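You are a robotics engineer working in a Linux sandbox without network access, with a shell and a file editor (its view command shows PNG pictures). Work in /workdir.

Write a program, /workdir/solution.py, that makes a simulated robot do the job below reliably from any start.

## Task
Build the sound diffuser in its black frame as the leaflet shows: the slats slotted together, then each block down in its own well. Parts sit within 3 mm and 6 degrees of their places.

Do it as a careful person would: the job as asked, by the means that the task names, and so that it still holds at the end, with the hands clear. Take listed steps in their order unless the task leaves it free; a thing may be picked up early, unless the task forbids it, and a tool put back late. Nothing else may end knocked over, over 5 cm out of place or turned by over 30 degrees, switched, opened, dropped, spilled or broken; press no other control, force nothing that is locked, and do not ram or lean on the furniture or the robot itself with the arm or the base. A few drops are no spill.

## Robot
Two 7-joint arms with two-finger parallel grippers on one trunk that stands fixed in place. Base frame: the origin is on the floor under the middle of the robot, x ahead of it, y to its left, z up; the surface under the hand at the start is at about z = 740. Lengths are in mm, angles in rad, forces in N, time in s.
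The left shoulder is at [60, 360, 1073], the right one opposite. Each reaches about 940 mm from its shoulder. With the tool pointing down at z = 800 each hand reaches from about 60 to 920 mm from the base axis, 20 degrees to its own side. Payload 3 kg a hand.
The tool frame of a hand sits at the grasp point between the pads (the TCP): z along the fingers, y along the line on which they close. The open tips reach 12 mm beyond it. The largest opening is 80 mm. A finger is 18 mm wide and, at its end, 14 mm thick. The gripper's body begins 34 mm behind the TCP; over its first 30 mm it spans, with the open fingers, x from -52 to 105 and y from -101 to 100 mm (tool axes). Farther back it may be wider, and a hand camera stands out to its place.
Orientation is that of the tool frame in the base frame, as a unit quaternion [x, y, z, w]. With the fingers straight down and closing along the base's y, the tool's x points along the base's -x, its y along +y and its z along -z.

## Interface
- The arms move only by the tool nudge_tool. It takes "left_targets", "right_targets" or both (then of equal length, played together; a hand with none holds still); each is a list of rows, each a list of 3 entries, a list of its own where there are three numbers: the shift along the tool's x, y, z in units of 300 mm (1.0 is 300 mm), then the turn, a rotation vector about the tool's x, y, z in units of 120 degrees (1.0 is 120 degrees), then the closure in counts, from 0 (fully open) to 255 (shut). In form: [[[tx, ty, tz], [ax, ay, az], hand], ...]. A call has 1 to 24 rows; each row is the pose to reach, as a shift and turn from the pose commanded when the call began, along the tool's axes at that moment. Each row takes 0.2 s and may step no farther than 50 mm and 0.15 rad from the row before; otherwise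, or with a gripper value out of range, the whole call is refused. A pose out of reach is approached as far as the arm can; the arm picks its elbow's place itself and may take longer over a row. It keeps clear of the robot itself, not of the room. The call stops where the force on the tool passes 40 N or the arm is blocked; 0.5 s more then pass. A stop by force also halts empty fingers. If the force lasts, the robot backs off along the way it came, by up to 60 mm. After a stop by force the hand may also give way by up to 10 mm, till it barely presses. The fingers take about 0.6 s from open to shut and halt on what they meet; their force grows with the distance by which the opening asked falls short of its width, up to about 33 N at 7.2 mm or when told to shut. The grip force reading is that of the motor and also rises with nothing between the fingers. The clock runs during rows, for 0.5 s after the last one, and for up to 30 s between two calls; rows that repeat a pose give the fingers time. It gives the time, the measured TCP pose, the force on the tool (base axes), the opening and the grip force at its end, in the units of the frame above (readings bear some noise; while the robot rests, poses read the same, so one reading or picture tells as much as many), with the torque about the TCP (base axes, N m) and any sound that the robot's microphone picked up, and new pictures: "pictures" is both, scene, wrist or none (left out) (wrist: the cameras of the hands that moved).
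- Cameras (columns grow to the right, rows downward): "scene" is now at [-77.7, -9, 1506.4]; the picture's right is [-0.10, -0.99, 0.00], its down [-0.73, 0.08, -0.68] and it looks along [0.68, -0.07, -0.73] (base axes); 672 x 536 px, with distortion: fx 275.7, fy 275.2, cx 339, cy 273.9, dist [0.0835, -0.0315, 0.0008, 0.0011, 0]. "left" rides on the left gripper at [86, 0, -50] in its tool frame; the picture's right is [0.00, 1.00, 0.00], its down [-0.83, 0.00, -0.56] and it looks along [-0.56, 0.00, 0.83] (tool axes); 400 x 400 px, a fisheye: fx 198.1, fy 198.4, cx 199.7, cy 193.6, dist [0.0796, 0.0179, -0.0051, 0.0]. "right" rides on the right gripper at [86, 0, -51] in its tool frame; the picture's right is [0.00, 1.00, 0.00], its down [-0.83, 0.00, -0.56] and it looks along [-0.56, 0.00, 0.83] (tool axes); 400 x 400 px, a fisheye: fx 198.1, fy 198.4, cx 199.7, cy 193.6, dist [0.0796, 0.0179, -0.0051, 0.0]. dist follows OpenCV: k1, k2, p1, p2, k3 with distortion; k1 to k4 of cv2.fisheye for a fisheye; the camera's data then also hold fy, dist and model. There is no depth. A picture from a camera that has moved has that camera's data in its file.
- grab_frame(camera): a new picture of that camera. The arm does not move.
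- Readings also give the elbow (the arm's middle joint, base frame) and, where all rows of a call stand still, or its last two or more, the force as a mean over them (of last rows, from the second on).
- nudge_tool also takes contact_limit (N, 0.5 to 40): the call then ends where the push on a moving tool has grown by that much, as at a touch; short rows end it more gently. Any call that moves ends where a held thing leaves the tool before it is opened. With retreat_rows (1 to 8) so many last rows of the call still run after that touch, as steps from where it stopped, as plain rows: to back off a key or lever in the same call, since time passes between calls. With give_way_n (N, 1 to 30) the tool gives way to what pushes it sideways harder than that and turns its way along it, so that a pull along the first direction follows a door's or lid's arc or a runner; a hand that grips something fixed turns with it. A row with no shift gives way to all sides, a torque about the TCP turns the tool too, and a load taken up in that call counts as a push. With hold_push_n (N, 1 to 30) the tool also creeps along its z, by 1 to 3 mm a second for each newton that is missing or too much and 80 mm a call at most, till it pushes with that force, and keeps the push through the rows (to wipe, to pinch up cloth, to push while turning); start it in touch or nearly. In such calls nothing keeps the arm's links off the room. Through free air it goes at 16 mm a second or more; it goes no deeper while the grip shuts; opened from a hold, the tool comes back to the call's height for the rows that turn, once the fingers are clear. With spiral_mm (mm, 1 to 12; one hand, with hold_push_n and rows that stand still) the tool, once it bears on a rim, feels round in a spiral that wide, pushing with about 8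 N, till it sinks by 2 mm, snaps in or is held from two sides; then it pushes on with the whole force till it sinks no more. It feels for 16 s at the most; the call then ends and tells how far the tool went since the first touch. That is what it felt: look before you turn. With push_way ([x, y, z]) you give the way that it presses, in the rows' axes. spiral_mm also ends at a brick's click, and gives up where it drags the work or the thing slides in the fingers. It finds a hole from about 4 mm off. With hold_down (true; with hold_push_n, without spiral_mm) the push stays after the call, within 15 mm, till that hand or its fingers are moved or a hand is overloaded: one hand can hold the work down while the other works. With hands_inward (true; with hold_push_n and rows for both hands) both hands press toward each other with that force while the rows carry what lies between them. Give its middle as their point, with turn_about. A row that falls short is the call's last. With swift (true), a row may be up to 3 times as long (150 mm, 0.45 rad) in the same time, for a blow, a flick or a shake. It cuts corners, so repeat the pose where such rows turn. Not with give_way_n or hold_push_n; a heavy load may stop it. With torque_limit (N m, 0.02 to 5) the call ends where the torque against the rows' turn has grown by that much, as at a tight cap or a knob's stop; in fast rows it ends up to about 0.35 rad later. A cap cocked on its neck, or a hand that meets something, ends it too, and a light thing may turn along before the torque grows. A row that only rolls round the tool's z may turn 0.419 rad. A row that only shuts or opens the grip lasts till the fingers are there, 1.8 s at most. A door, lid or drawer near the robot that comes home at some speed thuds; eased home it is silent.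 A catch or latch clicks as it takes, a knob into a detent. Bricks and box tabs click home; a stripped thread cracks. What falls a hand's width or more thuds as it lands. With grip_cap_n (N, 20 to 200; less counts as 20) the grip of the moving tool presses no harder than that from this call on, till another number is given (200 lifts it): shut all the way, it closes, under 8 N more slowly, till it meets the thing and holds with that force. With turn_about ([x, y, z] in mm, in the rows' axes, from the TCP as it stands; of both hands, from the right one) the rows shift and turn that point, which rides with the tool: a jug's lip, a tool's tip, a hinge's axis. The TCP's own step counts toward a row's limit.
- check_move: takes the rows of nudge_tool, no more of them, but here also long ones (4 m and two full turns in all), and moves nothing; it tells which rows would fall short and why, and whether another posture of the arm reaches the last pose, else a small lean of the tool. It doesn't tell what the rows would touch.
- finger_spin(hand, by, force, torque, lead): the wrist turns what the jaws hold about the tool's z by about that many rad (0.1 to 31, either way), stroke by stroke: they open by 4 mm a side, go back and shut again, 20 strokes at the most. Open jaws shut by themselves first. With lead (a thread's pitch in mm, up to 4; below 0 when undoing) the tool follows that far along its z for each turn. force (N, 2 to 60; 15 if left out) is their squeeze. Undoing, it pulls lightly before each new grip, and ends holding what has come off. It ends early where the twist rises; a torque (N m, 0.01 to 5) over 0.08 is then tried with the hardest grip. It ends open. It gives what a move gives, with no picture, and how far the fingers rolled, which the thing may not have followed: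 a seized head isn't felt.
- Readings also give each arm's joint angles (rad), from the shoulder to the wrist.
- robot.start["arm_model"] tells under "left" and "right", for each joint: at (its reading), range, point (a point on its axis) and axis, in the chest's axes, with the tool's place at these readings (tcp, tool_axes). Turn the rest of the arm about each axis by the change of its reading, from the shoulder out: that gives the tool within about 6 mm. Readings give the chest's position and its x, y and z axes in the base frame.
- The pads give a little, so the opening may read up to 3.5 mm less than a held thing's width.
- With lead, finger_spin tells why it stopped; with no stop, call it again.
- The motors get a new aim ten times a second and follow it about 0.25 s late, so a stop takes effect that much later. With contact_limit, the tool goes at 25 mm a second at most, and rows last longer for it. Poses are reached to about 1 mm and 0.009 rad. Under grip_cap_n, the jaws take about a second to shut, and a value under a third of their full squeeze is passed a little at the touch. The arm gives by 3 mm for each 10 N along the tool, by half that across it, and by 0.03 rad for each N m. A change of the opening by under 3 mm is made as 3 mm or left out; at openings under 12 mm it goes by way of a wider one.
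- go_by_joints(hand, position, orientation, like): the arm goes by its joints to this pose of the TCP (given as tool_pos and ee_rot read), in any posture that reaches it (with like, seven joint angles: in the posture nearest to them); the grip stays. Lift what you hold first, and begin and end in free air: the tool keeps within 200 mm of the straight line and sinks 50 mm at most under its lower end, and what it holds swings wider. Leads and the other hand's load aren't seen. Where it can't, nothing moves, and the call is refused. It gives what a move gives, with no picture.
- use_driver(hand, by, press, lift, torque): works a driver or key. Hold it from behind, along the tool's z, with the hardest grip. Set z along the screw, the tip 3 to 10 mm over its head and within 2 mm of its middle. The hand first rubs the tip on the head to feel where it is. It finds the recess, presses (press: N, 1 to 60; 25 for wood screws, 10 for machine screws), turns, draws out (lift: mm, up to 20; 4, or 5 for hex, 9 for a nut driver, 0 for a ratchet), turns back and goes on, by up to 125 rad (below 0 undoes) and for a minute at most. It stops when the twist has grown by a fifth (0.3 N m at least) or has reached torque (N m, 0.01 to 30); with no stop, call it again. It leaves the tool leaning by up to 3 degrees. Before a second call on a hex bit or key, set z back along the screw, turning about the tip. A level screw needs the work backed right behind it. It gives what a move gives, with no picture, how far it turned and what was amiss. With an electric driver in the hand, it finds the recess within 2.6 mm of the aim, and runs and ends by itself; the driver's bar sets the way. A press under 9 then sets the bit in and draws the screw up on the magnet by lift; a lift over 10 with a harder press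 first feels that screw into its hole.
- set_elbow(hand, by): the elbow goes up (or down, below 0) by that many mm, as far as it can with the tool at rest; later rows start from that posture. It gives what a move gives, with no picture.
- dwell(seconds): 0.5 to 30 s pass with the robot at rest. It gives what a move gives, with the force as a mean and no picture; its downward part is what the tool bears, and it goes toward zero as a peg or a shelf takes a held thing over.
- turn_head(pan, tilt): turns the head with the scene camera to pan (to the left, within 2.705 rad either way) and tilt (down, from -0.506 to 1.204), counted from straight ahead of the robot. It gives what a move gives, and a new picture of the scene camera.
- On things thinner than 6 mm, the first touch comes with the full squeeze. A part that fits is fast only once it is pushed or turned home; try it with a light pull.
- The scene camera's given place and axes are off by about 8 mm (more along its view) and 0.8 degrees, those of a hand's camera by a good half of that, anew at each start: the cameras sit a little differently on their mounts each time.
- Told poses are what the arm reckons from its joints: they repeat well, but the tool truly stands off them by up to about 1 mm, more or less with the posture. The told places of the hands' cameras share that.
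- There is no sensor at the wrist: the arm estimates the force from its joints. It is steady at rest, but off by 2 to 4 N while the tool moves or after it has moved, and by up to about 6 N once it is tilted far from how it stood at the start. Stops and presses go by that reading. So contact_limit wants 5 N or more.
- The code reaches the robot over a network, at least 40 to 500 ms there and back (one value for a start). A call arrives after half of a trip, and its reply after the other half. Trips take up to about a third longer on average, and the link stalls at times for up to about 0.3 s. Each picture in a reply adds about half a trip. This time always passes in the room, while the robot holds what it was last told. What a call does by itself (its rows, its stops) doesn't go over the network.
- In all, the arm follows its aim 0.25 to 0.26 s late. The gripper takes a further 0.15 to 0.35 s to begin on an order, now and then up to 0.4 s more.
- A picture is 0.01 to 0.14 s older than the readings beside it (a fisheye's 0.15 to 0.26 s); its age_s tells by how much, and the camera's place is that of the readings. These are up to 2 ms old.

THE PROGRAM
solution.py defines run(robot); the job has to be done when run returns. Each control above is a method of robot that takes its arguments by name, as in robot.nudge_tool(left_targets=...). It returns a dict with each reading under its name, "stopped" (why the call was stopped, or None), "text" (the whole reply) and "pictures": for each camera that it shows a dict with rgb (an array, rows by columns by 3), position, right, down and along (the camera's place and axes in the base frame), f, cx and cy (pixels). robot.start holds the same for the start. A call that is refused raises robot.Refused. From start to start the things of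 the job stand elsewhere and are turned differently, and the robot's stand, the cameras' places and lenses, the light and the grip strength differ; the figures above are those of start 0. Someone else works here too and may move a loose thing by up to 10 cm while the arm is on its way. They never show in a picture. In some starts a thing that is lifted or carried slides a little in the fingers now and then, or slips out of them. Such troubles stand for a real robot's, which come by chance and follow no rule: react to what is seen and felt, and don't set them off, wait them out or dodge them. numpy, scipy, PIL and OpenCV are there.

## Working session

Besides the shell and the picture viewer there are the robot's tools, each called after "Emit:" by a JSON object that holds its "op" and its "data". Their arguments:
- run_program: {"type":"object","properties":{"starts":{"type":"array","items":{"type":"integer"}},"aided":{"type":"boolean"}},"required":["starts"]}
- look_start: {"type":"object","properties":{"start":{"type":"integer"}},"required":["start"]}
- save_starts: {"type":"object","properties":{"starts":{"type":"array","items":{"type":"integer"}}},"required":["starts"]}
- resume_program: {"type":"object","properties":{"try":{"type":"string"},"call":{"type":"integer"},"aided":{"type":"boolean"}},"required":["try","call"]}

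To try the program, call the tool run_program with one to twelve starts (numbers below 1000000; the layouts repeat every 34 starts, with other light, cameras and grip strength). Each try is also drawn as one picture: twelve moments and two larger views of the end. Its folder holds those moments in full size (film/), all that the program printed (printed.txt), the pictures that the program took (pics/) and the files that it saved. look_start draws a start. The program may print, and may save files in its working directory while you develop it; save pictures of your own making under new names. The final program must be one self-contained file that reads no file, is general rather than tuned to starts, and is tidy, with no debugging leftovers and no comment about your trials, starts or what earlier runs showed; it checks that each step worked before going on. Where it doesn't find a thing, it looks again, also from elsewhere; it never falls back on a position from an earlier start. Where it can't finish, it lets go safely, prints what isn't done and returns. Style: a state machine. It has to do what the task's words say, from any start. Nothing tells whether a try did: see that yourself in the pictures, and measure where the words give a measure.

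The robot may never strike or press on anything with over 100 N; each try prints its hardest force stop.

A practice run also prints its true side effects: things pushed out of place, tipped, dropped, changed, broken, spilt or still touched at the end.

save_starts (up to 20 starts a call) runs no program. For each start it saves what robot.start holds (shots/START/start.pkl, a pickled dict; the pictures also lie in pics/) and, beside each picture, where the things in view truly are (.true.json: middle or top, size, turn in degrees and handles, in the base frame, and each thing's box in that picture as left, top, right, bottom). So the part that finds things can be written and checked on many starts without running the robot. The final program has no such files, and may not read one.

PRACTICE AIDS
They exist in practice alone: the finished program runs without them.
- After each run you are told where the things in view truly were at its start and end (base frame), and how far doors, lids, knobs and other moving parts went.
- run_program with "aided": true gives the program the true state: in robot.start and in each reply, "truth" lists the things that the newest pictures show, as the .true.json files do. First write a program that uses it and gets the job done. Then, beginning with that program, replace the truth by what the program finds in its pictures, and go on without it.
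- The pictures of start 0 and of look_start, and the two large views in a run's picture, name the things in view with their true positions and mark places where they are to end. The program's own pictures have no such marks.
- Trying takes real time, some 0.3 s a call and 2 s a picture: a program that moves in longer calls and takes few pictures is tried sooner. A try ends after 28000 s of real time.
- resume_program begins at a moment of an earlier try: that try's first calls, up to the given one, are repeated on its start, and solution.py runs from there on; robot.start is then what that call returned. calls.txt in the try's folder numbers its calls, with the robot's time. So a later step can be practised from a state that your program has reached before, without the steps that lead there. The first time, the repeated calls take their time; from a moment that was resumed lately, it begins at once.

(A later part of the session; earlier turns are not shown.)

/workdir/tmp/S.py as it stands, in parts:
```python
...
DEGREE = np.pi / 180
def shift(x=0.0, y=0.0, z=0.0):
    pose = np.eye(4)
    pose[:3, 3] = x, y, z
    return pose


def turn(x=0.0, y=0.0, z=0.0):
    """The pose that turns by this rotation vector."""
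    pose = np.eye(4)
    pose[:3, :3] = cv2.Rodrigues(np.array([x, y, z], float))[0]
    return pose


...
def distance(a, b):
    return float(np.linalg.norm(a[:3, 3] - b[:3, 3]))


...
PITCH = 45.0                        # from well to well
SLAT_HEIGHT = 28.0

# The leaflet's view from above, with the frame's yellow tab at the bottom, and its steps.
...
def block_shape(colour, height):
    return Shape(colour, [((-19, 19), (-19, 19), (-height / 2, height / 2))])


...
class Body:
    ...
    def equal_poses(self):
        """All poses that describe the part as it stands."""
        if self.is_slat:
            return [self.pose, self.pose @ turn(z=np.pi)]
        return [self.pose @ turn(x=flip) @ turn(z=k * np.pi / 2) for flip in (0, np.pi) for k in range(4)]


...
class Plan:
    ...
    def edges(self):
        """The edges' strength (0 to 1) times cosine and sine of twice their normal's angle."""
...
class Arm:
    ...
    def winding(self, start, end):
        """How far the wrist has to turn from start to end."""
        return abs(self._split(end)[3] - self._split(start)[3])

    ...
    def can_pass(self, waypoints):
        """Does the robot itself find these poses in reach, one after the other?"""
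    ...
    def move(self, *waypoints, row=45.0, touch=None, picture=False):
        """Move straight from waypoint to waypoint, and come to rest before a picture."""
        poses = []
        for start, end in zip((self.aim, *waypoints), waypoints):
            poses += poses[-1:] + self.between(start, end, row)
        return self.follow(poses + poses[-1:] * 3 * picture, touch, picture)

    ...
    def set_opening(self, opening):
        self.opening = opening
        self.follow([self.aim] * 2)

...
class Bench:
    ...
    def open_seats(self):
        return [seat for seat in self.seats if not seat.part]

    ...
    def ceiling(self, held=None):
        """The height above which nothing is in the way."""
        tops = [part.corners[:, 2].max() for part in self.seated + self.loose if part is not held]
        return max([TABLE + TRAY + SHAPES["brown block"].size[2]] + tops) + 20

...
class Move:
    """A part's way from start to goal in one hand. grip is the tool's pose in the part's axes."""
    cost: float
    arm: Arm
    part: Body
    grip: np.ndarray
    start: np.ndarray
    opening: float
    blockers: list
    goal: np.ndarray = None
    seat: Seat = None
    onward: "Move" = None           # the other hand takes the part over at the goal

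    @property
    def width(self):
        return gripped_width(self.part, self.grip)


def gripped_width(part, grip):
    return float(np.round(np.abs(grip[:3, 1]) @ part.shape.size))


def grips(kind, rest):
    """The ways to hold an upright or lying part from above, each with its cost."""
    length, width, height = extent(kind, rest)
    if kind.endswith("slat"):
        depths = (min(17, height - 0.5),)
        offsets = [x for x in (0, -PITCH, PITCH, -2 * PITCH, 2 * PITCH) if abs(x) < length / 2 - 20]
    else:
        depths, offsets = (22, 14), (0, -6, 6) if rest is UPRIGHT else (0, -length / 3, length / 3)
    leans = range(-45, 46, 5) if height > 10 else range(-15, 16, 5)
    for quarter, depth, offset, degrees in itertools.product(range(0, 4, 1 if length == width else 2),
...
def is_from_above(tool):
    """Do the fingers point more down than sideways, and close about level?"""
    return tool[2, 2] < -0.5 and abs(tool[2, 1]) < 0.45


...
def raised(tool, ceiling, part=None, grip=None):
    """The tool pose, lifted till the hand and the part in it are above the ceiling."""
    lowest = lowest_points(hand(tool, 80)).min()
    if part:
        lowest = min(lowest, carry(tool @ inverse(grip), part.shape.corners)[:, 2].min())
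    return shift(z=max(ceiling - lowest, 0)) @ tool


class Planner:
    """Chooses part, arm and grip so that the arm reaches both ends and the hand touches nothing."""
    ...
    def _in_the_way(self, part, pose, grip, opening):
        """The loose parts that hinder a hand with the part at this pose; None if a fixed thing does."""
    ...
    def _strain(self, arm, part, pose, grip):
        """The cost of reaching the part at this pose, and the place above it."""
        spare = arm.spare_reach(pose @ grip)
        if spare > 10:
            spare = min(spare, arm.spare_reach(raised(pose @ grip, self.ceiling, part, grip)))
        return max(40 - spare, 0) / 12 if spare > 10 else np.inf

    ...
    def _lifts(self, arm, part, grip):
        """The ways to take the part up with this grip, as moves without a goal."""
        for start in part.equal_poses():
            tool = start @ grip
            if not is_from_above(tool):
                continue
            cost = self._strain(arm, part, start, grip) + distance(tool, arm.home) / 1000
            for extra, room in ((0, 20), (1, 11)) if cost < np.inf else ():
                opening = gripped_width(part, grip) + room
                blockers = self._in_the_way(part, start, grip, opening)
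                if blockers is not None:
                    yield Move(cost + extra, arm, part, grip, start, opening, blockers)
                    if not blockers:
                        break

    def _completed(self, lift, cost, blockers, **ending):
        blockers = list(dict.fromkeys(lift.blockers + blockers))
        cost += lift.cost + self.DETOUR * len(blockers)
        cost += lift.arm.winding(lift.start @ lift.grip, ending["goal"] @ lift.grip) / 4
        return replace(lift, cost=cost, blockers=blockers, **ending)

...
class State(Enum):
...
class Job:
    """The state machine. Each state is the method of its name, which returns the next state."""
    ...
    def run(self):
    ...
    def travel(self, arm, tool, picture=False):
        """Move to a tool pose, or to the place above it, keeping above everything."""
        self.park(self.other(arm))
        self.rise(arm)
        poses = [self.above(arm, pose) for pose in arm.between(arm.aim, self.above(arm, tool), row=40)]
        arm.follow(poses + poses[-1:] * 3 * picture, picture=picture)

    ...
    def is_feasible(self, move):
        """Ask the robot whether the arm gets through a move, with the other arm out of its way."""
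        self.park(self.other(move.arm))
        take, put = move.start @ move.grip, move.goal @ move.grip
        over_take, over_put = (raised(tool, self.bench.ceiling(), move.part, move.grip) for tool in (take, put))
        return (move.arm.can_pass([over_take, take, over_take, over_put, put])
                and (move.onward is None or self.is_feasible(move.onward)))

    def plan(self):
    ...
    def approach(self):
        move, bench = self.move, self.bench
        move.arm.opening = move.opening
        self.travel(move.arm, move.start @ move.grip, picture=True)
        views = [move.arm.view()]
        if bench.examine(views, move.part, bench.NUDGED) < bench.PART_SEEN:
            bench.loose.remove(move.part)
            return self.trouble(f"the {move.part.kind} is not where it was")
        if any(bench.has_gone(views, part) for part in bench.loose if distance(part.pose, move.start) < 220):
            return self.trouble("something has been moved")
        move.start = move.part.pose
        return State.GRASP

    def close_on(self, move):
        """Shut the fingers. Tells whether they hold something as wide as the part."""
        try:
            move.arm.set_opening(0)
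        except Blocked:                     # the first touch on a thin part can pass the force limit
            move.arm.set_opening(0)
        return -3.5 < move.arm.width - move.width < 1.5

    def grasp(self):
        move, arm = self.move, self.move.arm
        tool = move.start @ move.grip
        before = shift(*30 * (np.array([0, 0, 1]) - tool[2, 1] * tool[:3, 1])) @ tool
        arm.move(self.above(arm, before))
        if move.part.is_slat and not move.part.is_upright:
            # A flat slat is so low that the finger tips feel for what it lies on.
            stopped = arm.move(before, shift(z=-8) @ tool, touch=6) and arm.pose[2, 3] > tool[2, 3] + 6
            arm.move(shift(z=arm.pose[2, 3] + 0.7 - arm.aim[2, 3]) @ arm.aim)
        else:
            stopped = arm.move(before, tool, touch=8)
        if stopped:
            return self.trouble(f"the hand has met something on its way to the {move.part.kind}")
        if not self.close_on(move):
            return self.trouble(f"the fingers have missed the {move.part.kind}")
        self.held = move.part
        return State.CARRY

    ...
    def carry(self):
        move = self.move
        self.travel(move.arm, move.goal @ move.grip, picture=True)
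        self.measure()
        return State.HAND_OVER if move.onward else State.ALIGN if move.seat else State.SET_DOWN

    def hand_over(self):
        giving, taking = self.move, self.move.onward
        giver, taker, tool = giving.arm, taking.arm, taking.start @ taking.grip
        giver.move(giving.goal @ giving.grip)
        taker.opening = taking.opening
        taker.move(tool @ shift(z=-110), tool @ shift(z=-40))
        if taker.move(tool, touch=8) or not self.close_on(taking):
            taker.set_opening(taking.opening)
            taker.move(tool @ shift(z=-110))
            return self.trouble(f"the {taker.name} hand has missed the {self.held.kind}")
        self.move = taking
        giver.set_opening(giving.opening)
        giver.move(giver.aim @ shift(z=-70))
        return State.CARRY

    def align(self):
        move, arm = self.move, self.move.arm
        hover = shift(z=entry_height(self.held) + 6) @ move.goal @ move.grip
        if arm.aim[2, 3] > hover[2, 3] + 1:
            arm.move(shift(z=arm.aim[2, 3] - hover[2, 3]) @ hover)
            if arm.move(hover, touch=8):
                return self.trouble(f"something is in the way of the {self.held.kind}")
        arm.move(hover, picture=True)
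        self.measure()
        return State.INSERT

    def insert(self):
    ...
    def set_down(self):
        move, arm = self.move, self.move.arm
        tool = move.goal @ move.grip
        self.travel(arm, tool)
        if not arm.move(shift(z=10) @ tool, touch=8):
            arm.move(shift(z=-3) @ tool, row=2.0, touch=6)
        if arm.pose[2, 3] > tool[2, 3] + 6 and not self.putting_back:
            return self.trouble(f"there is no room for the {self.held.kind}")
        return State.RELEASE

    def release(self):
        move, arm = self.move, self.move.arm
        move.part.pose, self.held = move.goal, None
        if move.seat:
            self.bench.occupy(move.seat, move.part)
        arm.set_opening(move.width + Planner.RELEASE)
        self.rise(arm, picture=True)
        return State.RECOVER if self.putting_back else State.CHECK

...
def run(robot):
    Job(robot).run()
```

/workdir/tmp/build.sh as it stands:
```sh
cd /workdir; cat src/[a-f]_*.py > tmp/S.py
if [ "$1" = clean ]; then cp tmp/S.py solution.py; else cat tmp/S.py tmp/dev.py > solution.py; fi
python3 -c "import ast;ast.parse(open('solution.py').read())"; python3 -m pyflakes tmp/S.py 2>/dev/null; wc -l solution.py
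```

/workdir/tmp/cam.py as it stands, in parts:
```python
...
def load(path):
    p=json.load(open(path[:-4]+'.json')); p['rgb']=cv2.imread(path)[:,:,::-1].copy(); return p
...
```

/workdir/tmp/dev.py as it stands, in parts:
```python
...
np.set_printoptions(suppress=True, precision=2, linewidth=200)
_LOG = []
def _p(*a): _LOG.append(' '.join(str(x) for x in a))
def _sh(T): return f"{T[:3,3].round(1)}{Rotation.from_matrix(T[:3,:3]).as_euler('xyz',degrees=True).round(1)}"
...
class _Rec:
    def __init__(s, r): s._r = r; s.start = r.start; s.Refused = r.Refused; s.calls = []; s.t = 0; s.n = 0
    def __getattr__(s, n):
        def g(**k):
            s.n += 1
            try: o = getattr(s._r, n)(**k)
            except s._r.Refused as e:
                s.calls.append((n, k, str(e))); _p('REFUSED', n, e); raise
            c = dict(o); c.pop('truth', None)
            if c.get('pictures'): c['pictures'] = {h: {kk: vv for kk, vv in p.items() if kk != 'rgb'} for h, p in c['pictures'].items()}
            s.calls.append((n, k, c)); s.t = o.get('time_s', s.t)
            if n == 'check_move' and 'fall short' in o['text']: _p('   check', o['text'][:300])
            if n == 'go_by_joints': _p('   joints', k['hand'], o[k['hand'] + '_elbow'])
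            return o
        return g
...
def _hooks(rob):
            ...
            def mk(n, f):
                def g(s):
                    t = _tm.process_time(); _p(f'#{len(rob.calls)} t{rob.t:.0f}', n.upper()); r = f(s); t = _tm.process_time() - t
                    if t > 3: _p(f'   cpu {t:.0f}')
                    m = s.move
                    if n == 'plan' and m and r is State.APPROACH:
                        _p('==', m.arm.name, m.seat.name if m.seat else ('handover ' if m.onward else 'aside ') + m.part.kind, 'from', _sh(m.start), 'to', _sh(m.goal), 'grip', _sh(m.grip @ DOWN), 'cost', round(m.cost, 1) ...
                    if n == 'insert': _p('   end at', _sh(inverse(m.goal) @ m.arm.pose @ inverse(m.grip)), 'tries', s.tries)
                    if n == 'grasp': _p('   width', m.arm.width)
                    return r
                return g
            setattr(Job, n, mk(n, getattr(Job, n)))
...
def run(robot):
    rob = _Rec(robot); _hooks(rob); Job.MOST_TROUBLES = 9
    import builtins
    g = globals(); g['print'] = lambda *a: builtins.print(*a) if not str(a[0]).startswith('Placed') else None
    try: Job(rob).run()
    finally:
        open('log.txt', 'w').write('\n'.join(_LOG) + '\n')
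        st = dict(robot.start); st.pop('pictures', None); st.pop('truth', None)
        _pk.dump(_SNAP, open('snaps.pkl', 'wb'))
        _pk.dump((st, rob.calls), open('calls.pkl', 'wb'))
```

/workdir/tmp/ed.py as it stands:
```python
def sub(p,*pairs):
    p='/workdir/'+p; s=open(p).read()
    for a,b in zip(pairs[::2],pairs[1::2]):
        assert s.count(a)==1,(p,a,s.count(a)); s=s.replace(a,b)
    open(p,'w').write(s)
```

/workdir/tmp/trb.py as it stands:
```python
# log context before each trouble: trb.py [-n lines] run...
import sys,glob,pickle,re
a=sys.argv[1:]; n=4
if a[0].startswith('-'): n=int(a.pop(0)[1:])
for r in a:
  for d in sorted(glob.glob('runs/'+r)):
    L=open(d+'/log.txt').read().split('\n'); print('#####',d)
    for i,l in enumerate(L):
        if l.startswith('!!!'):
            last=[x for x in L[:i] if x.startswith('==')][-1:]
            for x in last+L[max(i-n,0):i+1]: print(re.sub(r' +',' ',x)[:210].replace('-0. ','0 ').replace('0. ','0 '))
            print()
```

Emit:
{"op": "run_program", "data": {"starts": [3,4,20,8]}}

```text
start 3: the program ran to its end; ended at 870 s after 397 calls; force stops 0; side effects: none; picture: runs/012_start3/film.png
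truly, at the start (base frame, mm): long slat middle [734.0, 355.0, 758.0], turned -90.0 degrees; long slat middle [770.0, 355.0, 758.0], turned -90.0 degrees; short slat middle [590.0, 355.0, 758.0], turned -90.0 degrees; short slat middle [626.0, 355.0, 758.0], turned -90.0 degrees; short slat middle [662.0, 355.0, 758.0], turned -90.0 degrees; short slat middle [698.0, 355.0, 758.0], turned -90.0 degrees; white wooden block middle [612.0, -267.0, 766.0], turned -92.0 degrees; white wooden block middle [506.0, -155.0, 762.0], turned 33.0 degrees; white wooden block middle [527.0, -67.0, 762.0], turned -15.0 degrees; white wooden block middle [682.0, -269.0, 766.0], turned -92.0 degrees; orange wooden block middle [684.0, -199.0, 776.0], turned -92.0 degrees; orange wooden block middle [686.0, -129.0, 776.0], turned -92.0 degrees; orange wooden block middle [752.0, -271.0, 776.0], turned -92.0 degrees; orange wooden block middle [754.0, -201.0, 776.0], turned -92.0 degrees; green wooden block middle [756.0, -131.0, 786.0], turned -92.0 degrees; green wooden block middle [822.0, -273.0, 786.0], turned -92.0 degrees
truly, at the end (base frame, mm): long slat middle [682.0, 60.0, 772.0], turned -90.0 degrees; long slat middle [638.0, 60.0, 772.0], turned -90.0 degrees; short slat middle [660.0, 128.0, 772.0], turned 0.0 degrees; short slat middle [660.0, 82.0, 772.0], turned 0.0 degrees; short slat middle [660.0, -8.0, 772.0], turned 0.0 degrees; short slat middle [660.0, 37.0, 772.0], turned -180.0 degrees; white wooden block middle [660.0, -30.0, 780.0], turned -90.0 degrees; white wooden block middle [614.0, 150.0, 780.0], turned 0.0 degrees; white wooden block middle [705.0, 105.0, 780.0], turned 0.0 degrees; white wooden block middle [615.0, 59.0, 780.0], turned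 -90.0 degrees; orange wooden block middle [705.0, 15.0, 790.0], turned -90.0 degrees; orange wooden block middle [659.0, 150.0, 790.0], turned -90.0 degrees; orange wooden block middle [615.0, 105.0, 790.0], turned -90.0 degrees; orange wooden block middle [614.0, -30.0, 790.0], turned -90.0 degrees; green wooden block middle [704.0, 150.0, 800.0], turned -90.0 degrees; green wooden block middle [705.0, -30.0, 800.0], turned -90.0 degrees
Trouble: the fingers have missed the white block.
The diffuser is built.

start 4: the program ran to its end; ended at 1125 s after 407 calls; force stops 0; side effects: none; picture: runs/012_start4/film.png
truly, at the start (base frame, mm): long slat middle [684.0, 255.0, 758.0], turned -90.0 degrees; long slat middle [720.0, 255.0, 758.0], turned -90.0 degrees; short slat middle [540.0, 255.0, 758.0], turned -90.0 degrees; short slat middle [576.0, 255.0, 758.0], turned -90.0 degrees; short slat middle [612.0, 255.0, 758.0], turned -90.0 degrees; short slat middle [648.0, 255.0, 758.0], turned -90.0 degrees; white wooden block middle [551.0, -361.0, 766.0], turned -94.0 degrees; white wooden block middle [556.0, -291.0, 766.0], turned -94.0 degrees; white wooden block middle [452.0, -310.0, 762.0], turned -56.0 degrees; white wooden block middle [621.0, -366.0, 766.0], turned -94.0 degrees; orange wooden block middle [626.0, -296.0, 776.0], turned -94.0 degrees; orange wooden block middle [630.0, -226.0, 776.0], turned -94.0 degrees; orange wooden block middle [691.0, -371.0, 776.0], turned -94.0 degrees; orange wooden block middle [695.0, -301.0, 776.0], turned -94.0 degrees; green wooden block middle [700.0, -231.0, 786.0], turned -94.0 degrees; green wooden block middle [760.0, -376.0, 786.0], turned -94.0 degrees
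truly, at the end (base frame, mm): long slat middle [633.0, -40.0, 772.0], turned -90.0 degrees; long slat middle [588.0, -40.0, 772.0], turned -90.0 degrees; short slat middle [610.0, 27.0, 772.0], turned -180.0 degrees; short slat middle [610.0, -18.0, 772.0], turned 0.0 degrees; short slat middle [610.0, -62.0, 772.0], turned 0.0 degrees; short slat middle [610.0, -108.0, 772.0], turned 0.0 degrees; white wooden block middle [611.0, -130.0, 780.0], turned -90.0 degrees; white wooden block middle [565.0, 50.0, 780.0], turned -90.0 degrees; white wooden block middle [565.0, -40.0, 780.0], turned -90.0 degrees; orange wooden block middle [656.0, -85.0, 790.0], turned -90.0 degrees; orange wooden block middle [610.0, 50.0, 790.0], turned -90.0 degrees; orange wooden block middle [565.0, 5.0, 790.0], turned -89.0 degrees; orange wooden block middle [566.0, -130.0, 790.0], turned -90.0 degrees; green wooden block middle [655.0, 51.0, 800.0], turned -90.0 degrees; green wooden block middle [656.0, -129.0, 800.0], turned -90.0 degrees; green wooden block middle [610.0, -84.0, 800.0], turned -90.0 degrees
Trouble: the part has slipped from the fingers.
Trouble: the part has slipped from the fingers.
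The diffuser is built.

start 20: the program ran to its end; ended at 811 s after 322 calls; force stops 0; side effects: none; picture: runs/012_start20/film.png
truly, at the start (base frame, mm): long slat middle [784.0, 205.0, 758.0], turned -90.0 degrees; long slat middle [820.0, 205.0, 758.0], turned -90.0 degrees; short slat middle [640.0, 205.0, 758.0], turned -90.0 degrees; short slat middle [676.0, 205.0, 758.0], turned -90.0 degrees; short slat middle [712.0, 205.0, 758.0], turned -90.0 degrees; short slat middle [748.0, 205.0, 758.0], turned -90.0 degrees; white wooden block middle [655.0, -425.0, 766.0], turned -90.0 degrees; white wooden block middle [576.0, -328.0, 762.0], turned -111.0 degrees; white wooden block middle [655.0, -285.0, 766.0], turned -90.0 degrees; white wooden block middle [725.0, -425.0, 766.0], turned -90.0 degrees; orange wooden block middle [725.0, -355.0, 776.0], turned -90.0 degrees; orange wooden block middle [725.0, -285.0, 776.0], turned -90.0 degrees; orange wooden block middle [795.0, -425.0, 776.0], turned -90.0 degrees; orange wooden block middle [795.0, -355.0, 776.0], turned -90.0 degrees; green wooden block middle [795.0, -285.0, 786.0], turned -90.0 degrees; green wooden block middle [865.0, -425.0, 786.0], turned -90.0 degrees
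truly, at the end (base frame, mm): long slat middle [733.0, -90.0, 772.0], turned -90.0 degrees; long slat middle [688.0, -90.0, 772.0], turned -90.0 degrees; short slat middle [710.0, -22.0, 772.0], turned 0.0 degrees; short slat middle [710.0, -67.0, 772.0], turned -180.0 degrees; short slat middle [710.0, -113.0, 772.0], turned 0.0 degrees; short slat middle [710.0, -158.0, 772.0], turned -180.0 degrees; white wooden block middle [755.0, -45.0, 780.0], turned -90.0 degrees; white wooden block middle [665.0, 0.0, 780.0], turned -90.0 degrees; white wooden block middle [710.0, -180.0, 780.0], turned -90.0 degrees; white wooden block middle [665.0, -90.0, 780.0], turned -90.0 degrees; orange wooden block middle [755.0, -135.0, 790.0], turned -89.0 degrees; orange wooden block middle [711.0, 0.0, 790.0], turned -90.0 degrees; orange wooden block middle [665.0, -45.0, 790.0], turned -90.0 degrees; orange wooden block middle [666.0, -180.0, 790.0], turned -90.0 degrees; green wooden block middle [755.0, 0.0, 800.0], turned -90.0 degrees; green wooden block middle [755.0, -180.0, 800.0], turned -89.0 degrees
Trouble: the part has slipped from the fingers.
Trouble: no way is seen to place a green block.
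Not done: green block, row 2, column 4; brown block, row 1, column 3; brown block, row 2, column 2; brown block, row 3, column 4.

start 8: the program ran to its end; ended at 834 s after 368 calls; force stops 0; side effects: none; picture: runs/012_start8/film.png
truly, at the start (base frame, mm): long slat middle [784.0, 255.0, 758.0], turned -90.0 degrees; long slat middle [820.0, 255.0, 758.0], turned -90.0 degrees; short slat middle [640.0, 255.0, 758.0], turned -90.0 degrees; short slat middle [676.0, 255.0, 758.0], turned -90.0 degrees; short slat middle [712.0, 255.0, 758.0], turned -90.0 degrees; short slat middle [748.0, 255.0, 758.0], turned -90.0 degrees; white wooden block middle [655.0, -375.0, 766.0], turned -90.0 degrees; white wooden block middle [514.0, -180.0, 762.0], turned -166.0 degrees; white wooden block middle [509.0, -245.0, 762.0], turned -114.0 degrees; white wooden block middle [725.0, -375.0, 766.0], turned -90.0 degrees; orange wooden block middle [725.0, -305.0, 776.0], turned -90.0 degrees; orange wooden block middle [725.0, -235.0, 776.0], turned -90.0 degrees; orange wooden block middle [795.0, -375.0, 776.0], turned -90.0 degrees; orange wooden block middle [795.0, -305.0, 776.0], turned -90.0 degrees; green wooden block middle [795.0, -235.0, 786.0], turned -90.0 degrees; green wooden block middle [865.0, -375.0, 786.0], turned -90.0 degrees
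truly, at the end (base frame, mm): long slat middle [732.0, -40.0, 772.0], turned -90.0 degrees; short slat middle [710.0, 28.0, 772.0], turned 0.0 degrees; short slat middle [710.0, -17.0, 772.0], turned -180.0 degrees; short slat middle [710.0, -108.0, 772.0], turned -180.0 degrees; short slat middle [710.0, -62.0, 772.0], turned -180.0 degrees; white wooden block middle [710.0, -130.0, 780.0], turned -90.0 degrees; white wooden block middle [756.0, 5.0, 780.0], turned -180.0 degrees; white wooden block middle [664.0, 50.0, 780.0], turned -90.0 degrees; white wooden block middle [665.0, -40.0, 780.0], turned -89.0 degrees; orange wooden block middle [754.0, -85.0, 790.0], turned -90.0 degrees; orange wooden block middle [710.0, 51.0, 790.0], turned -90.0 degrees; orange wooden block middle [665.0, 5.0, 790.0], turned -90.0 degrees; orange wooden block middle [666.0, -130.0, 790.0], turned -90.0 degrees; green wooden block middle [754.0, 51.0, 800.0], turned -90.0 degrees; green wooden block middle [755.0, -130.0, 800.0], turned -90.0 degrees; green wooden block middle [709.0, -85.0, 800.0], turned -89.0 degrees
The diffuser is built.
```

```bash
cd /workdir && python3 tmp/brief.py runs/012_start3 runs/012_start4 runs/012_start20; python3 tmp/trb.py -6 012_start20
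```

```text
runs/012_start3
 f.88 f.33 f.38 SURVEY f.75 miss{}
#19 L aside brn l-5 y0: e.93 g.87 e.9
#31 L long slat r 1 l-0 y180: e.85 g.80 f.87 g.81 f.8 end[ 0.2 -0.4 -0.3] f.89 e.85
#46 L long slat r 2 l-0 y180: e.93 g.82 f.88 g.85 f.84 end[-0. -0.5 -0. ] f.89 e.78
#61 L short slat c 1 l-0 y0: e.77 g.78 f.89 g.78 f.81 end[ 0.5 -0.1 -0.6] f.88 e.89
#76 L short slat c 2 l-0 y0: e.77 g.74 f.88 g.83 f.79 end[0. 0. 0.1] f.88 e.9
#91 L short slat c 3 l-0 y180: e.89 g.78 f.86 g.74 f.81 end[-0.1 -0. 0.6] f.87 e.75
#106 L short slat c 4 l-5 y0: e.77 g.59(-3,-2,0deg) f.85 g.68 f.78 end[-0. -0.1 -0.3] f.87 e.93
#121 L white r 1 c 2 l-0 y0: e.8 g.77 f.83 g.78 f.84 end[ 0.3 0.3 -1.2] f.84 e.87
#136 R white r 2 c 5 l-0 y0: e.83 g.81 f.84 g.80 f.84 end[0.3 0.3 0.9] f.83 e.87
#152 R white r 3 c 1 l-0 y0: e.82 g.75 f.83 g.81 f.8 end[ 0.6 0. -1.5] f.83 e.88
#167 R aside orange l-0 y0: e.87 g.88 e.86
#179 R white r 3 c 3 l-0 y0: e.84 
   #181 !!! TROUBLE the fingers have missed the white block SURVEY f.74 miss{white: 1} J0.91+0.91
#198 R white r 3 c 3 l-0 y90: e.87 g.80 f.82 g.80 f.77 end[-0.1 -0.7 32.4] g.79 f.78 end[-0.1 -0.6 33.6] g.79 f.78 end[ 1.5 0.4 -0.8] f.83 e.86
#221 R orange r 1 c 4 l-0 y180: e.87 g.64 f.85 g.62 f.78 end[0.2 0.3 0.1] f.81 e.75
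#236 R orange r 2 c 1 l-10 y0: e.89 g.70 f.83 g.70(1,8,2deg) f.76 end[ 0. -0.1 -2.7] f.8 e.87
#252 R orange r 3 c 2 l-0 y180: e.68 g.81 f.82 g.66 f.73 end[ 0.3 0.2 -1.1] f.78 e.67
#268 R aside green l-0 y0: e.91 g.89 e.85
#281 R orange r 3 c 5 l-0 y0: e.89 g.67 f.78 g.72 f.73 end[ 0.3 -0.2 -1. ] f.73 e.81
#296 L green r 1 c 1 l-0 y0: e.92 g.88 f.79 g.81 f.72 end[ 0.7 0.1 -1.1] f.77 e.86
#312 R green r 1 c 5 l-0 y90: e.88 g.89 f.79 g.82 f.79 end[ 0.2 -0. -0.4] f.78 e.82
#328 R green r 2 c 4 l5 y180: e.75 g.90 f.75 g.85 f.76 end[0.5 0. 0.7] f.73 e.81
#343 L brn r 1 c 3 l-0 y0: e.9 g.89 f.81 g.87 f.71 end[ 0.7 -0.4 -0.8] f.77 e.8
#360 L brn r 2 c 2 l-10 y0: e.93 g.81 f.77 g.74 f.7 end[-0. -0.4 0.5] f.7 e.86
#375 L brn r 3 c 4 l10 y180: e.64 g.76 f.71 g.66 f.52 end[-0.3 -0. -0.7] f.57 e.68 INSPECT f.72 e.7 e.87 e.77 e.82 e.73 e.87 e.79 e.72 e.87 e.9 e.91 e.78 e.8 e.72
runs/012_start4
 f.89 f.22 SURVEY f.67 miss{short slat: 1} J0.68+0.69
#21 L aside brn l-0 y0: e.93 
   #26 !!! TROUBLE the part has slipped from the fingers SURVEY f.66 miss{short slat: 1, brown: 1} J0.88+0.88 J0.65+0.66
#42 L aside brn l-0 y180: e.85 g.70 e.87
#54 L long slat r 1 l-0 y180: e.85 g.83 f.87 g.85 f.8 end[ 0.8 -0.5 0.1] f.86 e.75
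#69 L long slat r 2 l-0 y180: e.77 g.84 f.85 g.78 f.78 end[0.7 0.1 8.7] g.81(-0,0,-3deg) f.79 end[-0.3 -0.4 0.1] f.87 e.86
#89 L short slat c 1 l-0 y180: e.79 g.75 f.83 g.70 f.71 end[ 0.8 -0.5 0.8] f.82 e.8
#104 L short slat c 2 l-0 y0: e.8 g.78 f.85 g.79 f.77 end[ 0.5 0.1 -0.7] f.86 e.86
#119 L short slat c 3 l-0 y0: e.8 g.62 f.85 g.75 f.8 end[0.2 0.1 0.1] f.86 e.86
#134 L short slat c 4 l-5 y0: e.8 g.58 f.82 g.68 f.77 end[ 0.2 0.5 -0.1] f.82 e.85
#149 R white r 1 c 2 l-0 y0: e.85 g.79 f.78 g.78 f.76 end[-0.2 -0.2 -1.1] f.79 e.86
#165 R white r 2 c 5 l-0 y180: e.83 g.74 f.74 g.77 f.73 end[-0.1 -0.5 -1.4] f.76 e.86
#181 R white r 3 c 1 l-0 y0: e.79 g.79 f.77 g.81(3,-2,-2deg) f.68 end[0.6 0.3 0.9] f.74 e.86
#197 R aside orange l-0 y0: e.89 g.90(-0,3,-0deg) e.91
#210 R white r 3 c 3 l-0 y0: e.88 g.83(0,4,-1deg) f.78 g.83 f.69 end[-0.1 -0.1 -1.1] f.77 e.87
#225 R orange r 1 c 4 l-0 y0: e.92 g.77 f.77 g.67 f.7 end[ 0.9 -0. -0.7] f.76 e.83
#240 R orange r 2 c 1 l-0 y0: e.88 g.68 f.8 g.70 f.73 end[-0.1 -0.2 -1.2] f.76 e.89
#255 R orange r 3 c 2 l-0 y0: e.91 g.79 f.72 g.84 f.67 end[ 0.1 0.2 -0.7] f.66 e.82
#270 R orange r 3 c 5 l-0 y0: e.89 g.86 f.74 g.82 f.7 end[ 0.6 -0.2 -0.2] f.7 e.82
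#285 R green r 1 c 1 l-0 y180: e.83 g.85 f.75 g.83 f.74 end[-0.1 0.3 -0.7] f.75 e.72
#301 R green r 1 c 5 l-0 y90: e.88 
   #306 !!! TROUBLE the part has slipped from the fingers SURVEY f.68 miss{green: 1} J0.84+0.90
#321 R green r 1 c 5 l-0 y90: e.87 g.87 f.77 g.84 f.75 end[ 0.5 0.9 -0. ] f.73 e.84
#336 R green r 2 c 4 l-0 y180: e.74 g.87 f.72 g.80 f.72 end[0.8 0.5 1.2] f.67 e.7
#351 L brn r 1 c 3 l-0 y0: e.93 g.80 f.74 g.70 f.68 end[-0. -0.3 0.1] f.69 e.86
#368 L brn r 2 c 2 l-0 y0: e.93 g.78(2,-3,-1deg) f.71 g.79 f.69 end[-0. 0.2 0.5] f.67 e.76
#383 L brn r 3 c 4 l-0 y180: e.73 g.72 f.63 g.48 f.52 end[-0.2 -0.3 -0.5] f.57 e.82 INSPECT f.69 e.75 e.91 e.71 e.72 e.67 e.84 e.82 e.78 e.86 e.85 e.85 e.75 e.8 e.62
runs/012_start20
 f.83 f.28 SURVEY f.71 miss{short slat: 2} J0.74+0.74 J0.82+0.82
#24 L aside brn l20 y180: e.7 g.83 e.9
#37 L long slat r 1 l-15 y180 o45: e.88 g.61(-1,3,2deg) f.84 g.69 f.82 end[-0.1 -0.3 -1.1] f.84 e.79
#52 L long slat r 2 l-15 y180 o45: e.9 g.58 f.88 g.73 f.85 end[-0.3 -0.6 0.1] f.87 e.93
#67 L short slat c 1 l-0 y0: e.77 g.72 f.87 g.85 f.82 end[ 0. 0.1 -0.4] f.86 e.9
#82 L short slat c 2 l5 y180: e.77 g.80(3,0,0deg) f.84 g.73 f.81 end[-0.5 -0.2 28. ] g.75 f.85 end[ 0.8 -0.5 1.4] f.87 e.77
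#102 L short slat c 3 l-15 y0: e.81 g.54 f.82 g.63 f.75 end[-0.3 -0.2 0.1] f.82 e.9
#117 L short slat c 4 l35 y180: e.8 g.77 f.86 g.85 f.86 end[-0.5 -0.6 1.6] f.87 e.8
#132 R white r 1 c 2 l-0 y0: e.87 g.75 f.84 g.70 f.83 end[ 0.4 -0.3 -0.9] f.8 e.85
#149 R white r 2 c 5 l-0 y0: e.89 g.82 f.79 g.72 f.81 end[ 0.2 -0.1 -0. ] f.83 e.87
#164 R white r 3 c 1 l-0 y180: e.83 g.78 f.78 g.79 f.77 end[ 0.6 -0.3 -0.3] f.72 e.86
#180 R aside orange l-0 y0: e.92 g.83 e.92
#193 R white r 3 c 3 l-0 y0: e.82 g.74 f.8 g.82 f.75 end[ 0.2 0.1 -0.8] f.78 e.87
#208 R orange r 1 c 4 l-0 y90: e.89 g.66 f.85 g.63 f.67 end[-0.1 -0. 0. ] f.82 e.84
#223 R orange r 2 c 1 l-0 y0: e.92 g.66 f.8 g.61(-2,3,6deg) f.7 end[-0.3 -0.9 -2.3] f.76 e.89
#238 R orange r 3 c 2 l-0 y0: e.91 g.80 f.78 g.88 f.66 end[ 0.8 0.3 -0.6] f.76 e.82
#253 R orange r 3 c 5 l-0 y90: e.82 g.70 f.87 g.81 f.8 end[ 0.7 0.1 33.1] g.78 f.78 end[0.5 0.3 0.2] f.79 e.85
#272 R green r 1 c 1 l-5 y0: e.91 g.89 f.74 g.81 f.65 end[ 1.2 -0.2 -0.7] f.72 e.86
#287 R green r 1 c 5 l-15 y0: e.92 g.87 f.78 g.79 f.72 end[ 0.5 -0.4 -0.5] f.74 e.88
#302 R green r 2 c 4 l-15 y0: e.92 
   #307 !!! TROUBLE the part has slipped from the fingers SURVEY f.71 miss{green: 1} J0.84+0.88 
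   #321 !!! TROUBLE no way is seen to place a green block
##### runs/012_start20
== right green block, row 2, column 4 from [ 865.4 -354.7 783.4][ 0 0 -0.6] to [ 710.4 -134.7 799.7][ 0.1 0.1 -0.2] grip [ 0 0 34.4][ 0 -15. 0.] cost 2.0 open 58.0
#303 t724 APPROACH
 examine green block 0.92 moved [0.9 0.1 0.8][ 0 -0.1 0.2]
#304 t728 GRASP
 touch 8 free short of end [0.4 0 0.7] F [1.9, -1.1, 1.3] T [0.17, 0.31, 0.11]
 width 38.1
#307 t735 CARRY
!!! TROUBLE the part has slipped from the fingers

== right green block, row 2, column 4 from [ 865.4 -354.7 783.4][ 0 0 -0.6] to [ 710.4 -134.7 799.7][ 0.1 0.1 -0.2] grip [ 0 0 34.4][ 0 -15. 0.] cost 2.0 open 58.0
 cpu 14
#318 t764 LOOK_CLOSER
 guess green block [ 866.5 -304. 762.1][-134.7 90 -46.9] 0.92 of 5
 judged 0.84 ['green block [ 866.4 -303.8 761.5][-166.9 89. -79.3] 0.88'] missing {}
#321 t789 LOOK_CLOSER
#321 t789 PLAN
!!! TROUBLE no way is seen to place a green block
```

View /workdir/runs/012_start20/film.png

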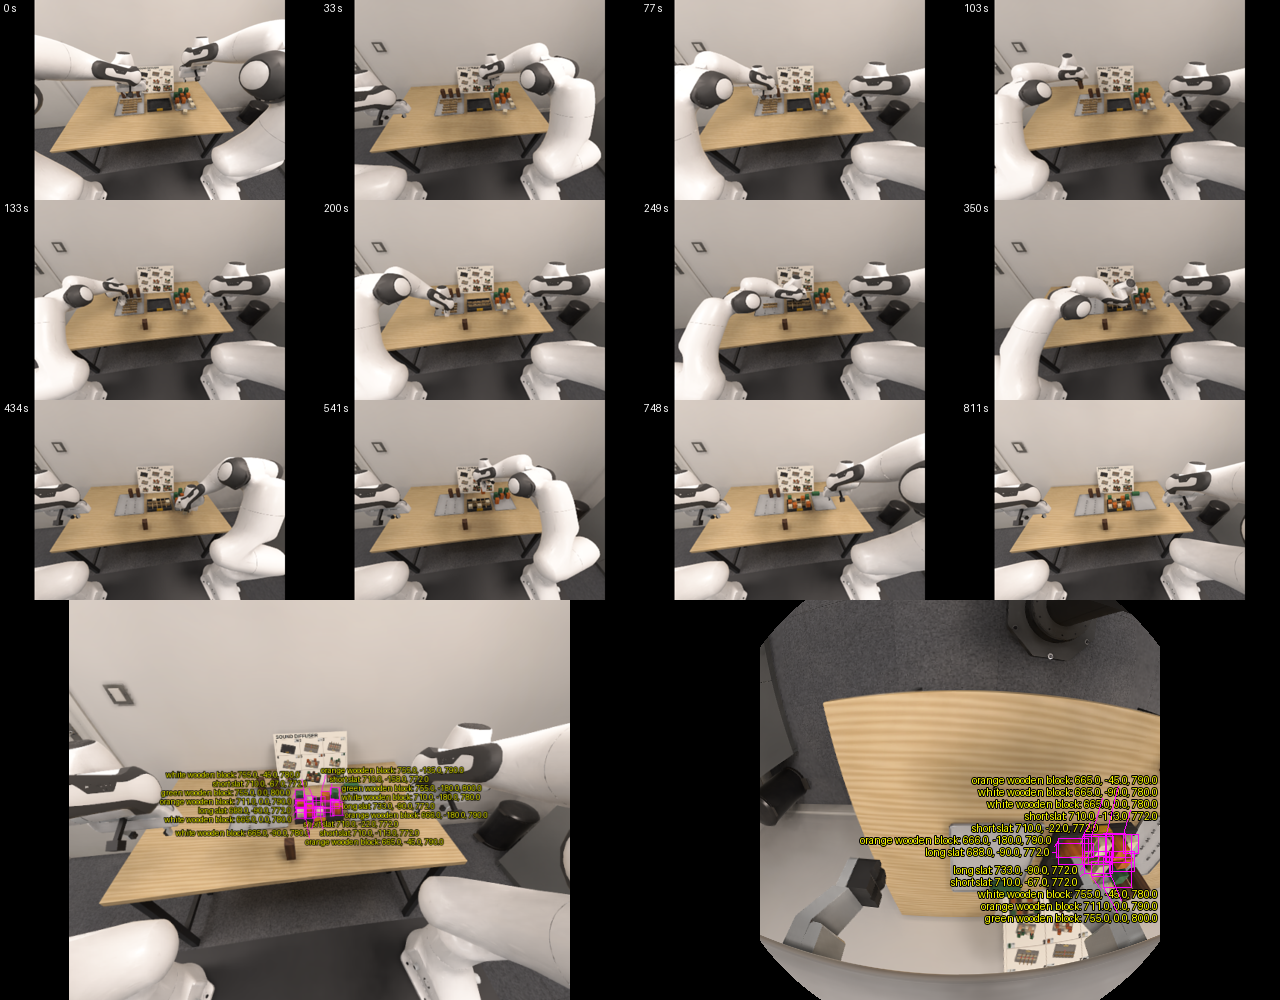

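```bash
cd /workdir && cat tmp/calls.py; cat > tmp/slips.py <<'E'
import pickle,glob,numpy as np
for d in sorted(glob.glob('runs/*/calls.pkl')):
    st,calls=pickle.load(open(d,'rb'))
    for i,(n,k,o) in enumerate(calls):
        if isinstance(o,dict) and o.get('stopped') and 'left the tool' in o['stopped']:
            h='left' if 'left_targets' in k else 'right'
            j=i
            while j>0 and not (calls[j][0]=='nudge_tool' and calls[j][1].get(h+'_targets') and calls[j][1][h+'_targets'][0][2]<250): j-=1
            print(d.split('/')[1],i,'calls since grasp',i-j-1,'grasp at',calls[j][2][h+'_tool_pos'],'stop at',o[h+'_tool_pos'],'dt',round(o['time_s']-calls[j+1][2]['time_s'],1),'rows',len(k[h+'_targets']),'w',o[h+'_gripper_width'], o['text'][:160].replace('\n',' '))
E
python3 tmp/slips.py; python3 tmp/trb.py -4 012_start3 012_start4
```

```text
# calls.py run first last : short text of calls (1-based)
import sys,pickle,glob,numpy as np,re
np.set_printoptions(suppress=True,precision=1,linewidth=200)
d=glob.glob('runs/'+sys.argv[1])[0]; st,C=pickle.load(open(d+'/calls.pkl','rb'))
for i in range(int(sys.argv[2]),int(sys.argv[3])+1):
    n,k,o=C[i-1]; h='left' if 'left_targets' in k or k.get('hand')=='left' else 'right'; r=k.get(h+'_targets')
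    a=f"{len(r)} rows to {np.array(r[-1][0])*300}{np.array(r[-1][1])*120} g{r[-1][2]} lim{k.get('contact_limit')}" if r else ''
    if isinstance(o,str) or n=='check_move': print(i,n,h,a,o if isinstance(o,str) else o['text'][:400]); continue
    print(i,n,h,a,'->',o[h+'_tool_pos'],'F',o[h+'_contact_force'],'T',o[h+'_torque'],'w',o[h+'_gripper_width'],'J',np.array(o[h+'_joint angles']).round(2).tolist(),'|',o['stopped'],'|',' '.join(l for l in o['text'].split('\n') if not re.match(r'(left|right)_|time_s|chest|head',l))[:260])
009_start0 387 calls since grasp 2 grasp at [390.4, 59.4, 832.8] stop at [494.8, 34.1, 977.3] dt 3.3 rows 9 w 16.0 time_s: 915.5 left_tool_pos: [494.8, 34.1, 977.3] left_ee_rot: [0.001, 1.0, 0.001, 0.001] left_contact_force: [0.1, 0.8, 0.9] left_torque: [-0.06, 0.06, 0.04] l
011_start5 190 calls since grasp 1 grasp at [625.4, -275.1, 783.8] stop at [625.0, -275.2, 854.7] dt 1.3 rows 6 w 0.0 time_s: 453.5 left_tool_pos: [400.4, 439.9, 1019.7] left_ee_rot: [0.002, 1.0, -0.001, -0.002] left_contact_force: [0.0, -0.6, 1.4] left_torque: [0.12, -0.08, 0.
011_start5 286 calls since grasp 1 grasp at [695.8, -134.5, 817.4] stop at [696.1, -134.5, 893.7] dt 1.5 rows 6 w 0.0 time_s: 671.1 left_tool_pos: [401.4, 439.9, 1019.8] left_ee_rot: [0.002, 1.0, -0.001, -0.002] left_contact_force: [-0.8, -1.0, 1.2] left_torque: [0.17, -0.13, 0
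012_start20 307 calls since grasp 1 grasp at [866.6, -354.6, 819.3] stop at [866.0, -354.5, 905.1] dt 1.6 rows 6 w 0.0 time_s: 736.2 left_tool_pos: [400.0, 439.9, 1020.3] left_ee_rot: [-0.001, 1.0, 0.001, 0.001] left_contact_force: [1.7, 0.7, 1.4] left_torque: [-0.01, 0.04, -0.1
012_start4 26 calls since grasp 1 grasp at [788.7, 256.9, 836.9] stop at [788.7, 257.4, 934.1] dt 1.9 rows 6 w 0.0 time_s: 99.5 left_tool_pos: [788.7, 257.4, 934.1] left_ee_rot: [-0.002, 1.0, 0.0, 0.002] left_contact_force: [-0.7, 0.4, 1.0] left_torque: [0.03, -0.03, 0.03] l
012_start4 306 calls since grasp 1 grasp at [760.4, -374.0, 815.5] stop at [760.3, -374.9, 897.1] dt 1.8 rows 6 w 0.0 time_s: 854.0 left_tool_pos: [398.9, 439.7, 1019.9] left_ee_rot: [-0.001, 1.0, 0.0, 0.0] left_contact_force: [0.5, 0.5, 0.8] left_torque: [-0.09, 0.06, 0.18] le
##### runs/012_start3
== right white block, row 3, column 3 from [ 682.5 -269.1 763.3][0 0 -1.9] to [614.9 60.1 779.9][0 -0.1 0.2] grip [ 0 0 20.5][ 0 0 0.] cost 0.9 open 58.0
#180 t409 APPROACH
 examine white block 0.84 moved [0 0.8 0.2][0 0 0.1]
#181 t412 GRASP
 touch 8 free short of end [-0.1 0.1 -0.4] F [0.7, 0.6, 1.7] T [-0.13, 0.36, -0.02]
!!! TROUBLE the fingers have missed the white block

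##### runs/012_start4
== left aside brown block from [787. 256.4 795.3][ 0 0 1.2] to [391.3 60.8 792.5][0 0 0.] grip [ 0 0 42.5][ 0 0 0.] cost 0.5 open 58.0
#23 t91 GRASP
 touch 8 free short of end [ 0.4 -0.1 0.4] F [-0.5, 0.4, 0.6] T [-0.07, -0.07, 0.27]
 width 38.1
#26 t98 CARRY
!!! TROUBLE the part has slipped from the fingers

== right green block, row 1, column 5 from [ 762.3 -376. 783.7][0 0 -2.9] to [ 656.6 -130.6 799.8][-0.1 -0.1 0.4] grip [ 0 0 32.5][ 0 0 90.] cost 0.4 open 58.0
#303 t845 GRASP
 touch 8 free short of end [-0.1 0.8 -0.2] F [-0.4, -1.0, 1.8] T [0.02, 0.05, 0.04]
 width 38.1
#306 t852 CARRY
!!! TROUBLE the part has slipped from the fingers
```

```bash
cd /workdir && cat tmp/ed.py && cat > tmp/e1.py <<'E'
import sys; sys.path.insert(0,'tmp'); from ed import sub
sub('src/e_plan.py',
'''    onward: "Move" = None           # the other hand takes the part over at the goal

    @property
    def width(self):
        return gripped_width(self.part, self.grip)
''','''    onward: "Move" = None           # the other hand takes the part over at the goal
    slant: float = 0.0              # the jaws tip a lying block by this angle, for more reach

    @property
    def width(self):
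        return gripped_width(self.part, self.grip)

    @property
    def take(self):
        return tipped(self.start, self.slant) @ self.grip

    @property
    def put(self):
        return self.goal @ self.grip


def tipped(pose, slant):
    """The pose of a lying block when it is tipped onto one of its long edges."""
    return shift(z=BLOCK / 2 * (np.cos(slant) + abs(np.sin(slant)) - 1)) @ pose @ turn(z=slant)
''',
'''        for start in part.equal_poses():
            tool = start @ grip
            if not is_from_above(tool):
                continue
            cost = self._strain(arm, part, start, grip) + distance(tool, arm.home) / 1000
            for extra, room in ((0, 20), (1, 11)) if cost < np.inf else ():
                opening = gripped_width(part, grip) + room
                blockers = self._in_the_way(part, start, grip, opening)
                if blockers is not None:
                    yield Move(cost + extra, arm, part, grip, start, opening, blockers)
                    if not blockers:
                        break
''','''        slants = [0] if part.is_slat or part.is_upright else np.radians([0, -10, 10, -20, 20])
        for start, slant in itertools.product(part.equal_poses(), slants):
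            pose = tipped(start, slant)
            if not is_from_above(pose @ grip):
                continue
            cost = self._strain(arm, part, pose, grip) + distance(pose, arm.home) / 1000 + 20 * abs(slant)
            for extra, room in ((0, 20), (1, 11), (3, 8)) if cost < np.inf else ():
                opening = gripped_width(part, grip) + room + BLOCK / 2 * abs(slant)
                blockers = self._in_the_way(part, pose, grip, opening)
                if blockers is not None:
                    yield Move(cost + extra, arm, part, grip, start, opening, blockers, slant=slant)
                    if not blockers:
                        break
''',
'lift.arm.winding(lift.start @ lift.grip,','lift.arm.winding(lift.take,')
sub('src/a_model.py','SLAT_HEIGHT = 28.0\n','BLOCK = 38.0                        # a block\'s width\nSLAT_HEIGHT = 28.0\n',
'[((-19, 19), (-19, 19), (-height / 2, height / 2))]','[[(-size / 2, size / 2) for size in (BLOCK, BLOCK, height)]]')
sub('src/f_job.py',
'''        take, put = move.start @ move.grip, move.goal @ move.grip
        over_take, over_put = (raised(tool, self.bench.ceiling(), move.part, move.grip) for tool in (take, put))
        return (move.arm.can_pass([over_take, take, over_take, over_put, put])
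''','''        over_take, over_put = (raised(tool, self.bench.ceiling(), move.part, move.grip)
                               for tool in (move.take, move.put))
        return (move.arm.can_pass([over_take, move.take, over_take, over_put, move.put])
''',
'self.travel(move.arm, move.start @ move.grip, picture=True)','self.travel(move.arm, move.take, picture=True)',
'return -3.5 < move.arm.width - move.width < 1.5','return -3.5 < move.arm.width - move.width < 1.5 + BLOCK * abs(move.slant)',
'''        tool = move.start @ move.grip
        before''','''        tool = move.take
        before''',
'self.travel(move.arm, move.goal @ move.grip, picture=True)','self.travel(move.arm, move.put, picture=True)',
'taking.start @ taking.grip','taking.take','giver.move(giving.goal @ giving.grip)','giver.move(giving.put)',
'+ 6) @ move.goal @ move.grip','+ 6) @ move.put','''        tool = move.goal @ move.grip
        self.travel''','''        tool = move.put
        self.travel''',
'arm.set_opening(move.width + Planner.RELEASE)','arm.set_opening(max(move.width, arm.width) + Planner.RELEASE)')
E
python3 tmp/e1.py && python3 - <<'E'
import sys; sys.path.insert(0,'tmp'); from ed import sub
sub('tmp/dev.py','''            try: o = getattr(s._r, n)(**k)
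''','''            try: o = s._drop(k) if n == 'nudge_tool' and s._due(k) else getattr(s._r, n)(**k)
''','''    def __getattr__(s, n):
''','''    job = None; plan = None; done = 0
    def _due(s, k):
        j = s.job
        if not (s.plan and j.held and 'contact_limit' not in k and j.move.arm.name + '_targets' in k): return False
        rows = k[j.move.arm.name + '_targets']
        if rows[0][2] < 250 or np.linalg.norm(rows[-1][0]) < 0.05: return False
        s.plan[0] -= 1
        return s.plan[0] < 0
    def _drop(s, k):
        arm = s.job.move.arm; key = arm.name + '_targets'; rows = k[key]; cut = int(s.plan[1] * max(len(rows) - 4, 1)); s.plan = None; s.done += 1
        g = round(255 * (1 - (arm.width + 8) / 80))
        s._r.nudge_tool(**{key: rows[:cut] + [[r[0], r[1], g] for r in rows[cut:cut + 3]]})
        o = s._r.nudge_tool(**{key: [[[0, 0, 0], [0, 0, 0], 255]] * 2})
        _p('   DROPPED on purpose at', o[arm.name + '_tool_pos'])
        o['stopped'] = 'the held thing left the tool'; return o
    def __getattr__(s, n):
''','''                    if n == 'insert':''','''                    if n == 'plan' and m and r is State.APPROACH:
                        rob.plan = None
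                        if any(w in m.part.kind for w in _DROP['kinds']) and rob.done < _DROP['most'] and _RNG[0].random() < _DROP['p']:
                            rob.plan = [0, 0.7 * _RNG[0].random()] if _RNG[0].random() < _DROP['lift'] else [1, _RNG[0].random()]
                        if _DROP['until'] and _DROP['until'] in s.bench.open_seats[0].kind: return State.FINISH
                    if n == 'insert':''',
'''    rob = _Rec(robot); _hooks(rob); Job.MOST_TROUBLES = 9
''','''    rob = _Rec(robot); _hooks(rob); Job.MOST_TROUBLES = 9 + _DROP['most']
    _RNG.append(np.random.default_rng(_DROP['seed'] + int(robot.start['pictures']['scene']['rgb'][::40, ::40].sum())))
''','try: Job(rob).run()','rob.job = Job(rob)\n    try: rob.job.run()',
'_LOG = []\n','_LOG = []; _RNG = []\n')
sub('tmp/build.sh','cat tmp/S.py tmp/dev.py','cat tmp/S.py tmp/dev.py tmp/cfg.py')
sub('tmp/dev.py',"'cost', round(m.cost, 1), 'open', m.opening)","'cost', round(m.cost, 1), 'open', round(m.opening), 'slant', round(m.slant / DEGREE))")
E
echo "_DROP = dict(kinds=['slat'], most=3, p=0.6, lift=0.7, until='white', seed=0)" > tmp/cfg.py; sh tmp/build.sh; python3 tmp/t4.py 0 27
```

```text
def sub(p,*pairs):
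    p='/workdir/'+p; s=open(p).read()
    for a,b in zip(pairs[::2],pairs[1::2]):
        assert s.count(a)==1,(p,a,s.count(a)); s=s.replace(a,b)
    open(p,'w').write(s)
1736 solution.py
0 (610, -40) 1 9s Lb>[391  61] Lly-90 Lly-90 Lsy-180 Ls Ls Ls Rwy90 Rwy90 Rw Rw Roy90 Ro Roy90 Ro Rgy180 Rgy90 Rg Lb Lb Lb
27 (710, -140) 1 11s Lb>[451   1]/25 Ll/20o45y-90 Ll/15o45y-90 Ls/5 Ls/20 Ls/20 Ls/20o45 Rwy90 Rw Rw Rw Ro Ro Roy90 Ro Rg Rg/15y90 Rg/30 Rb Lb/30 Lb/40
```

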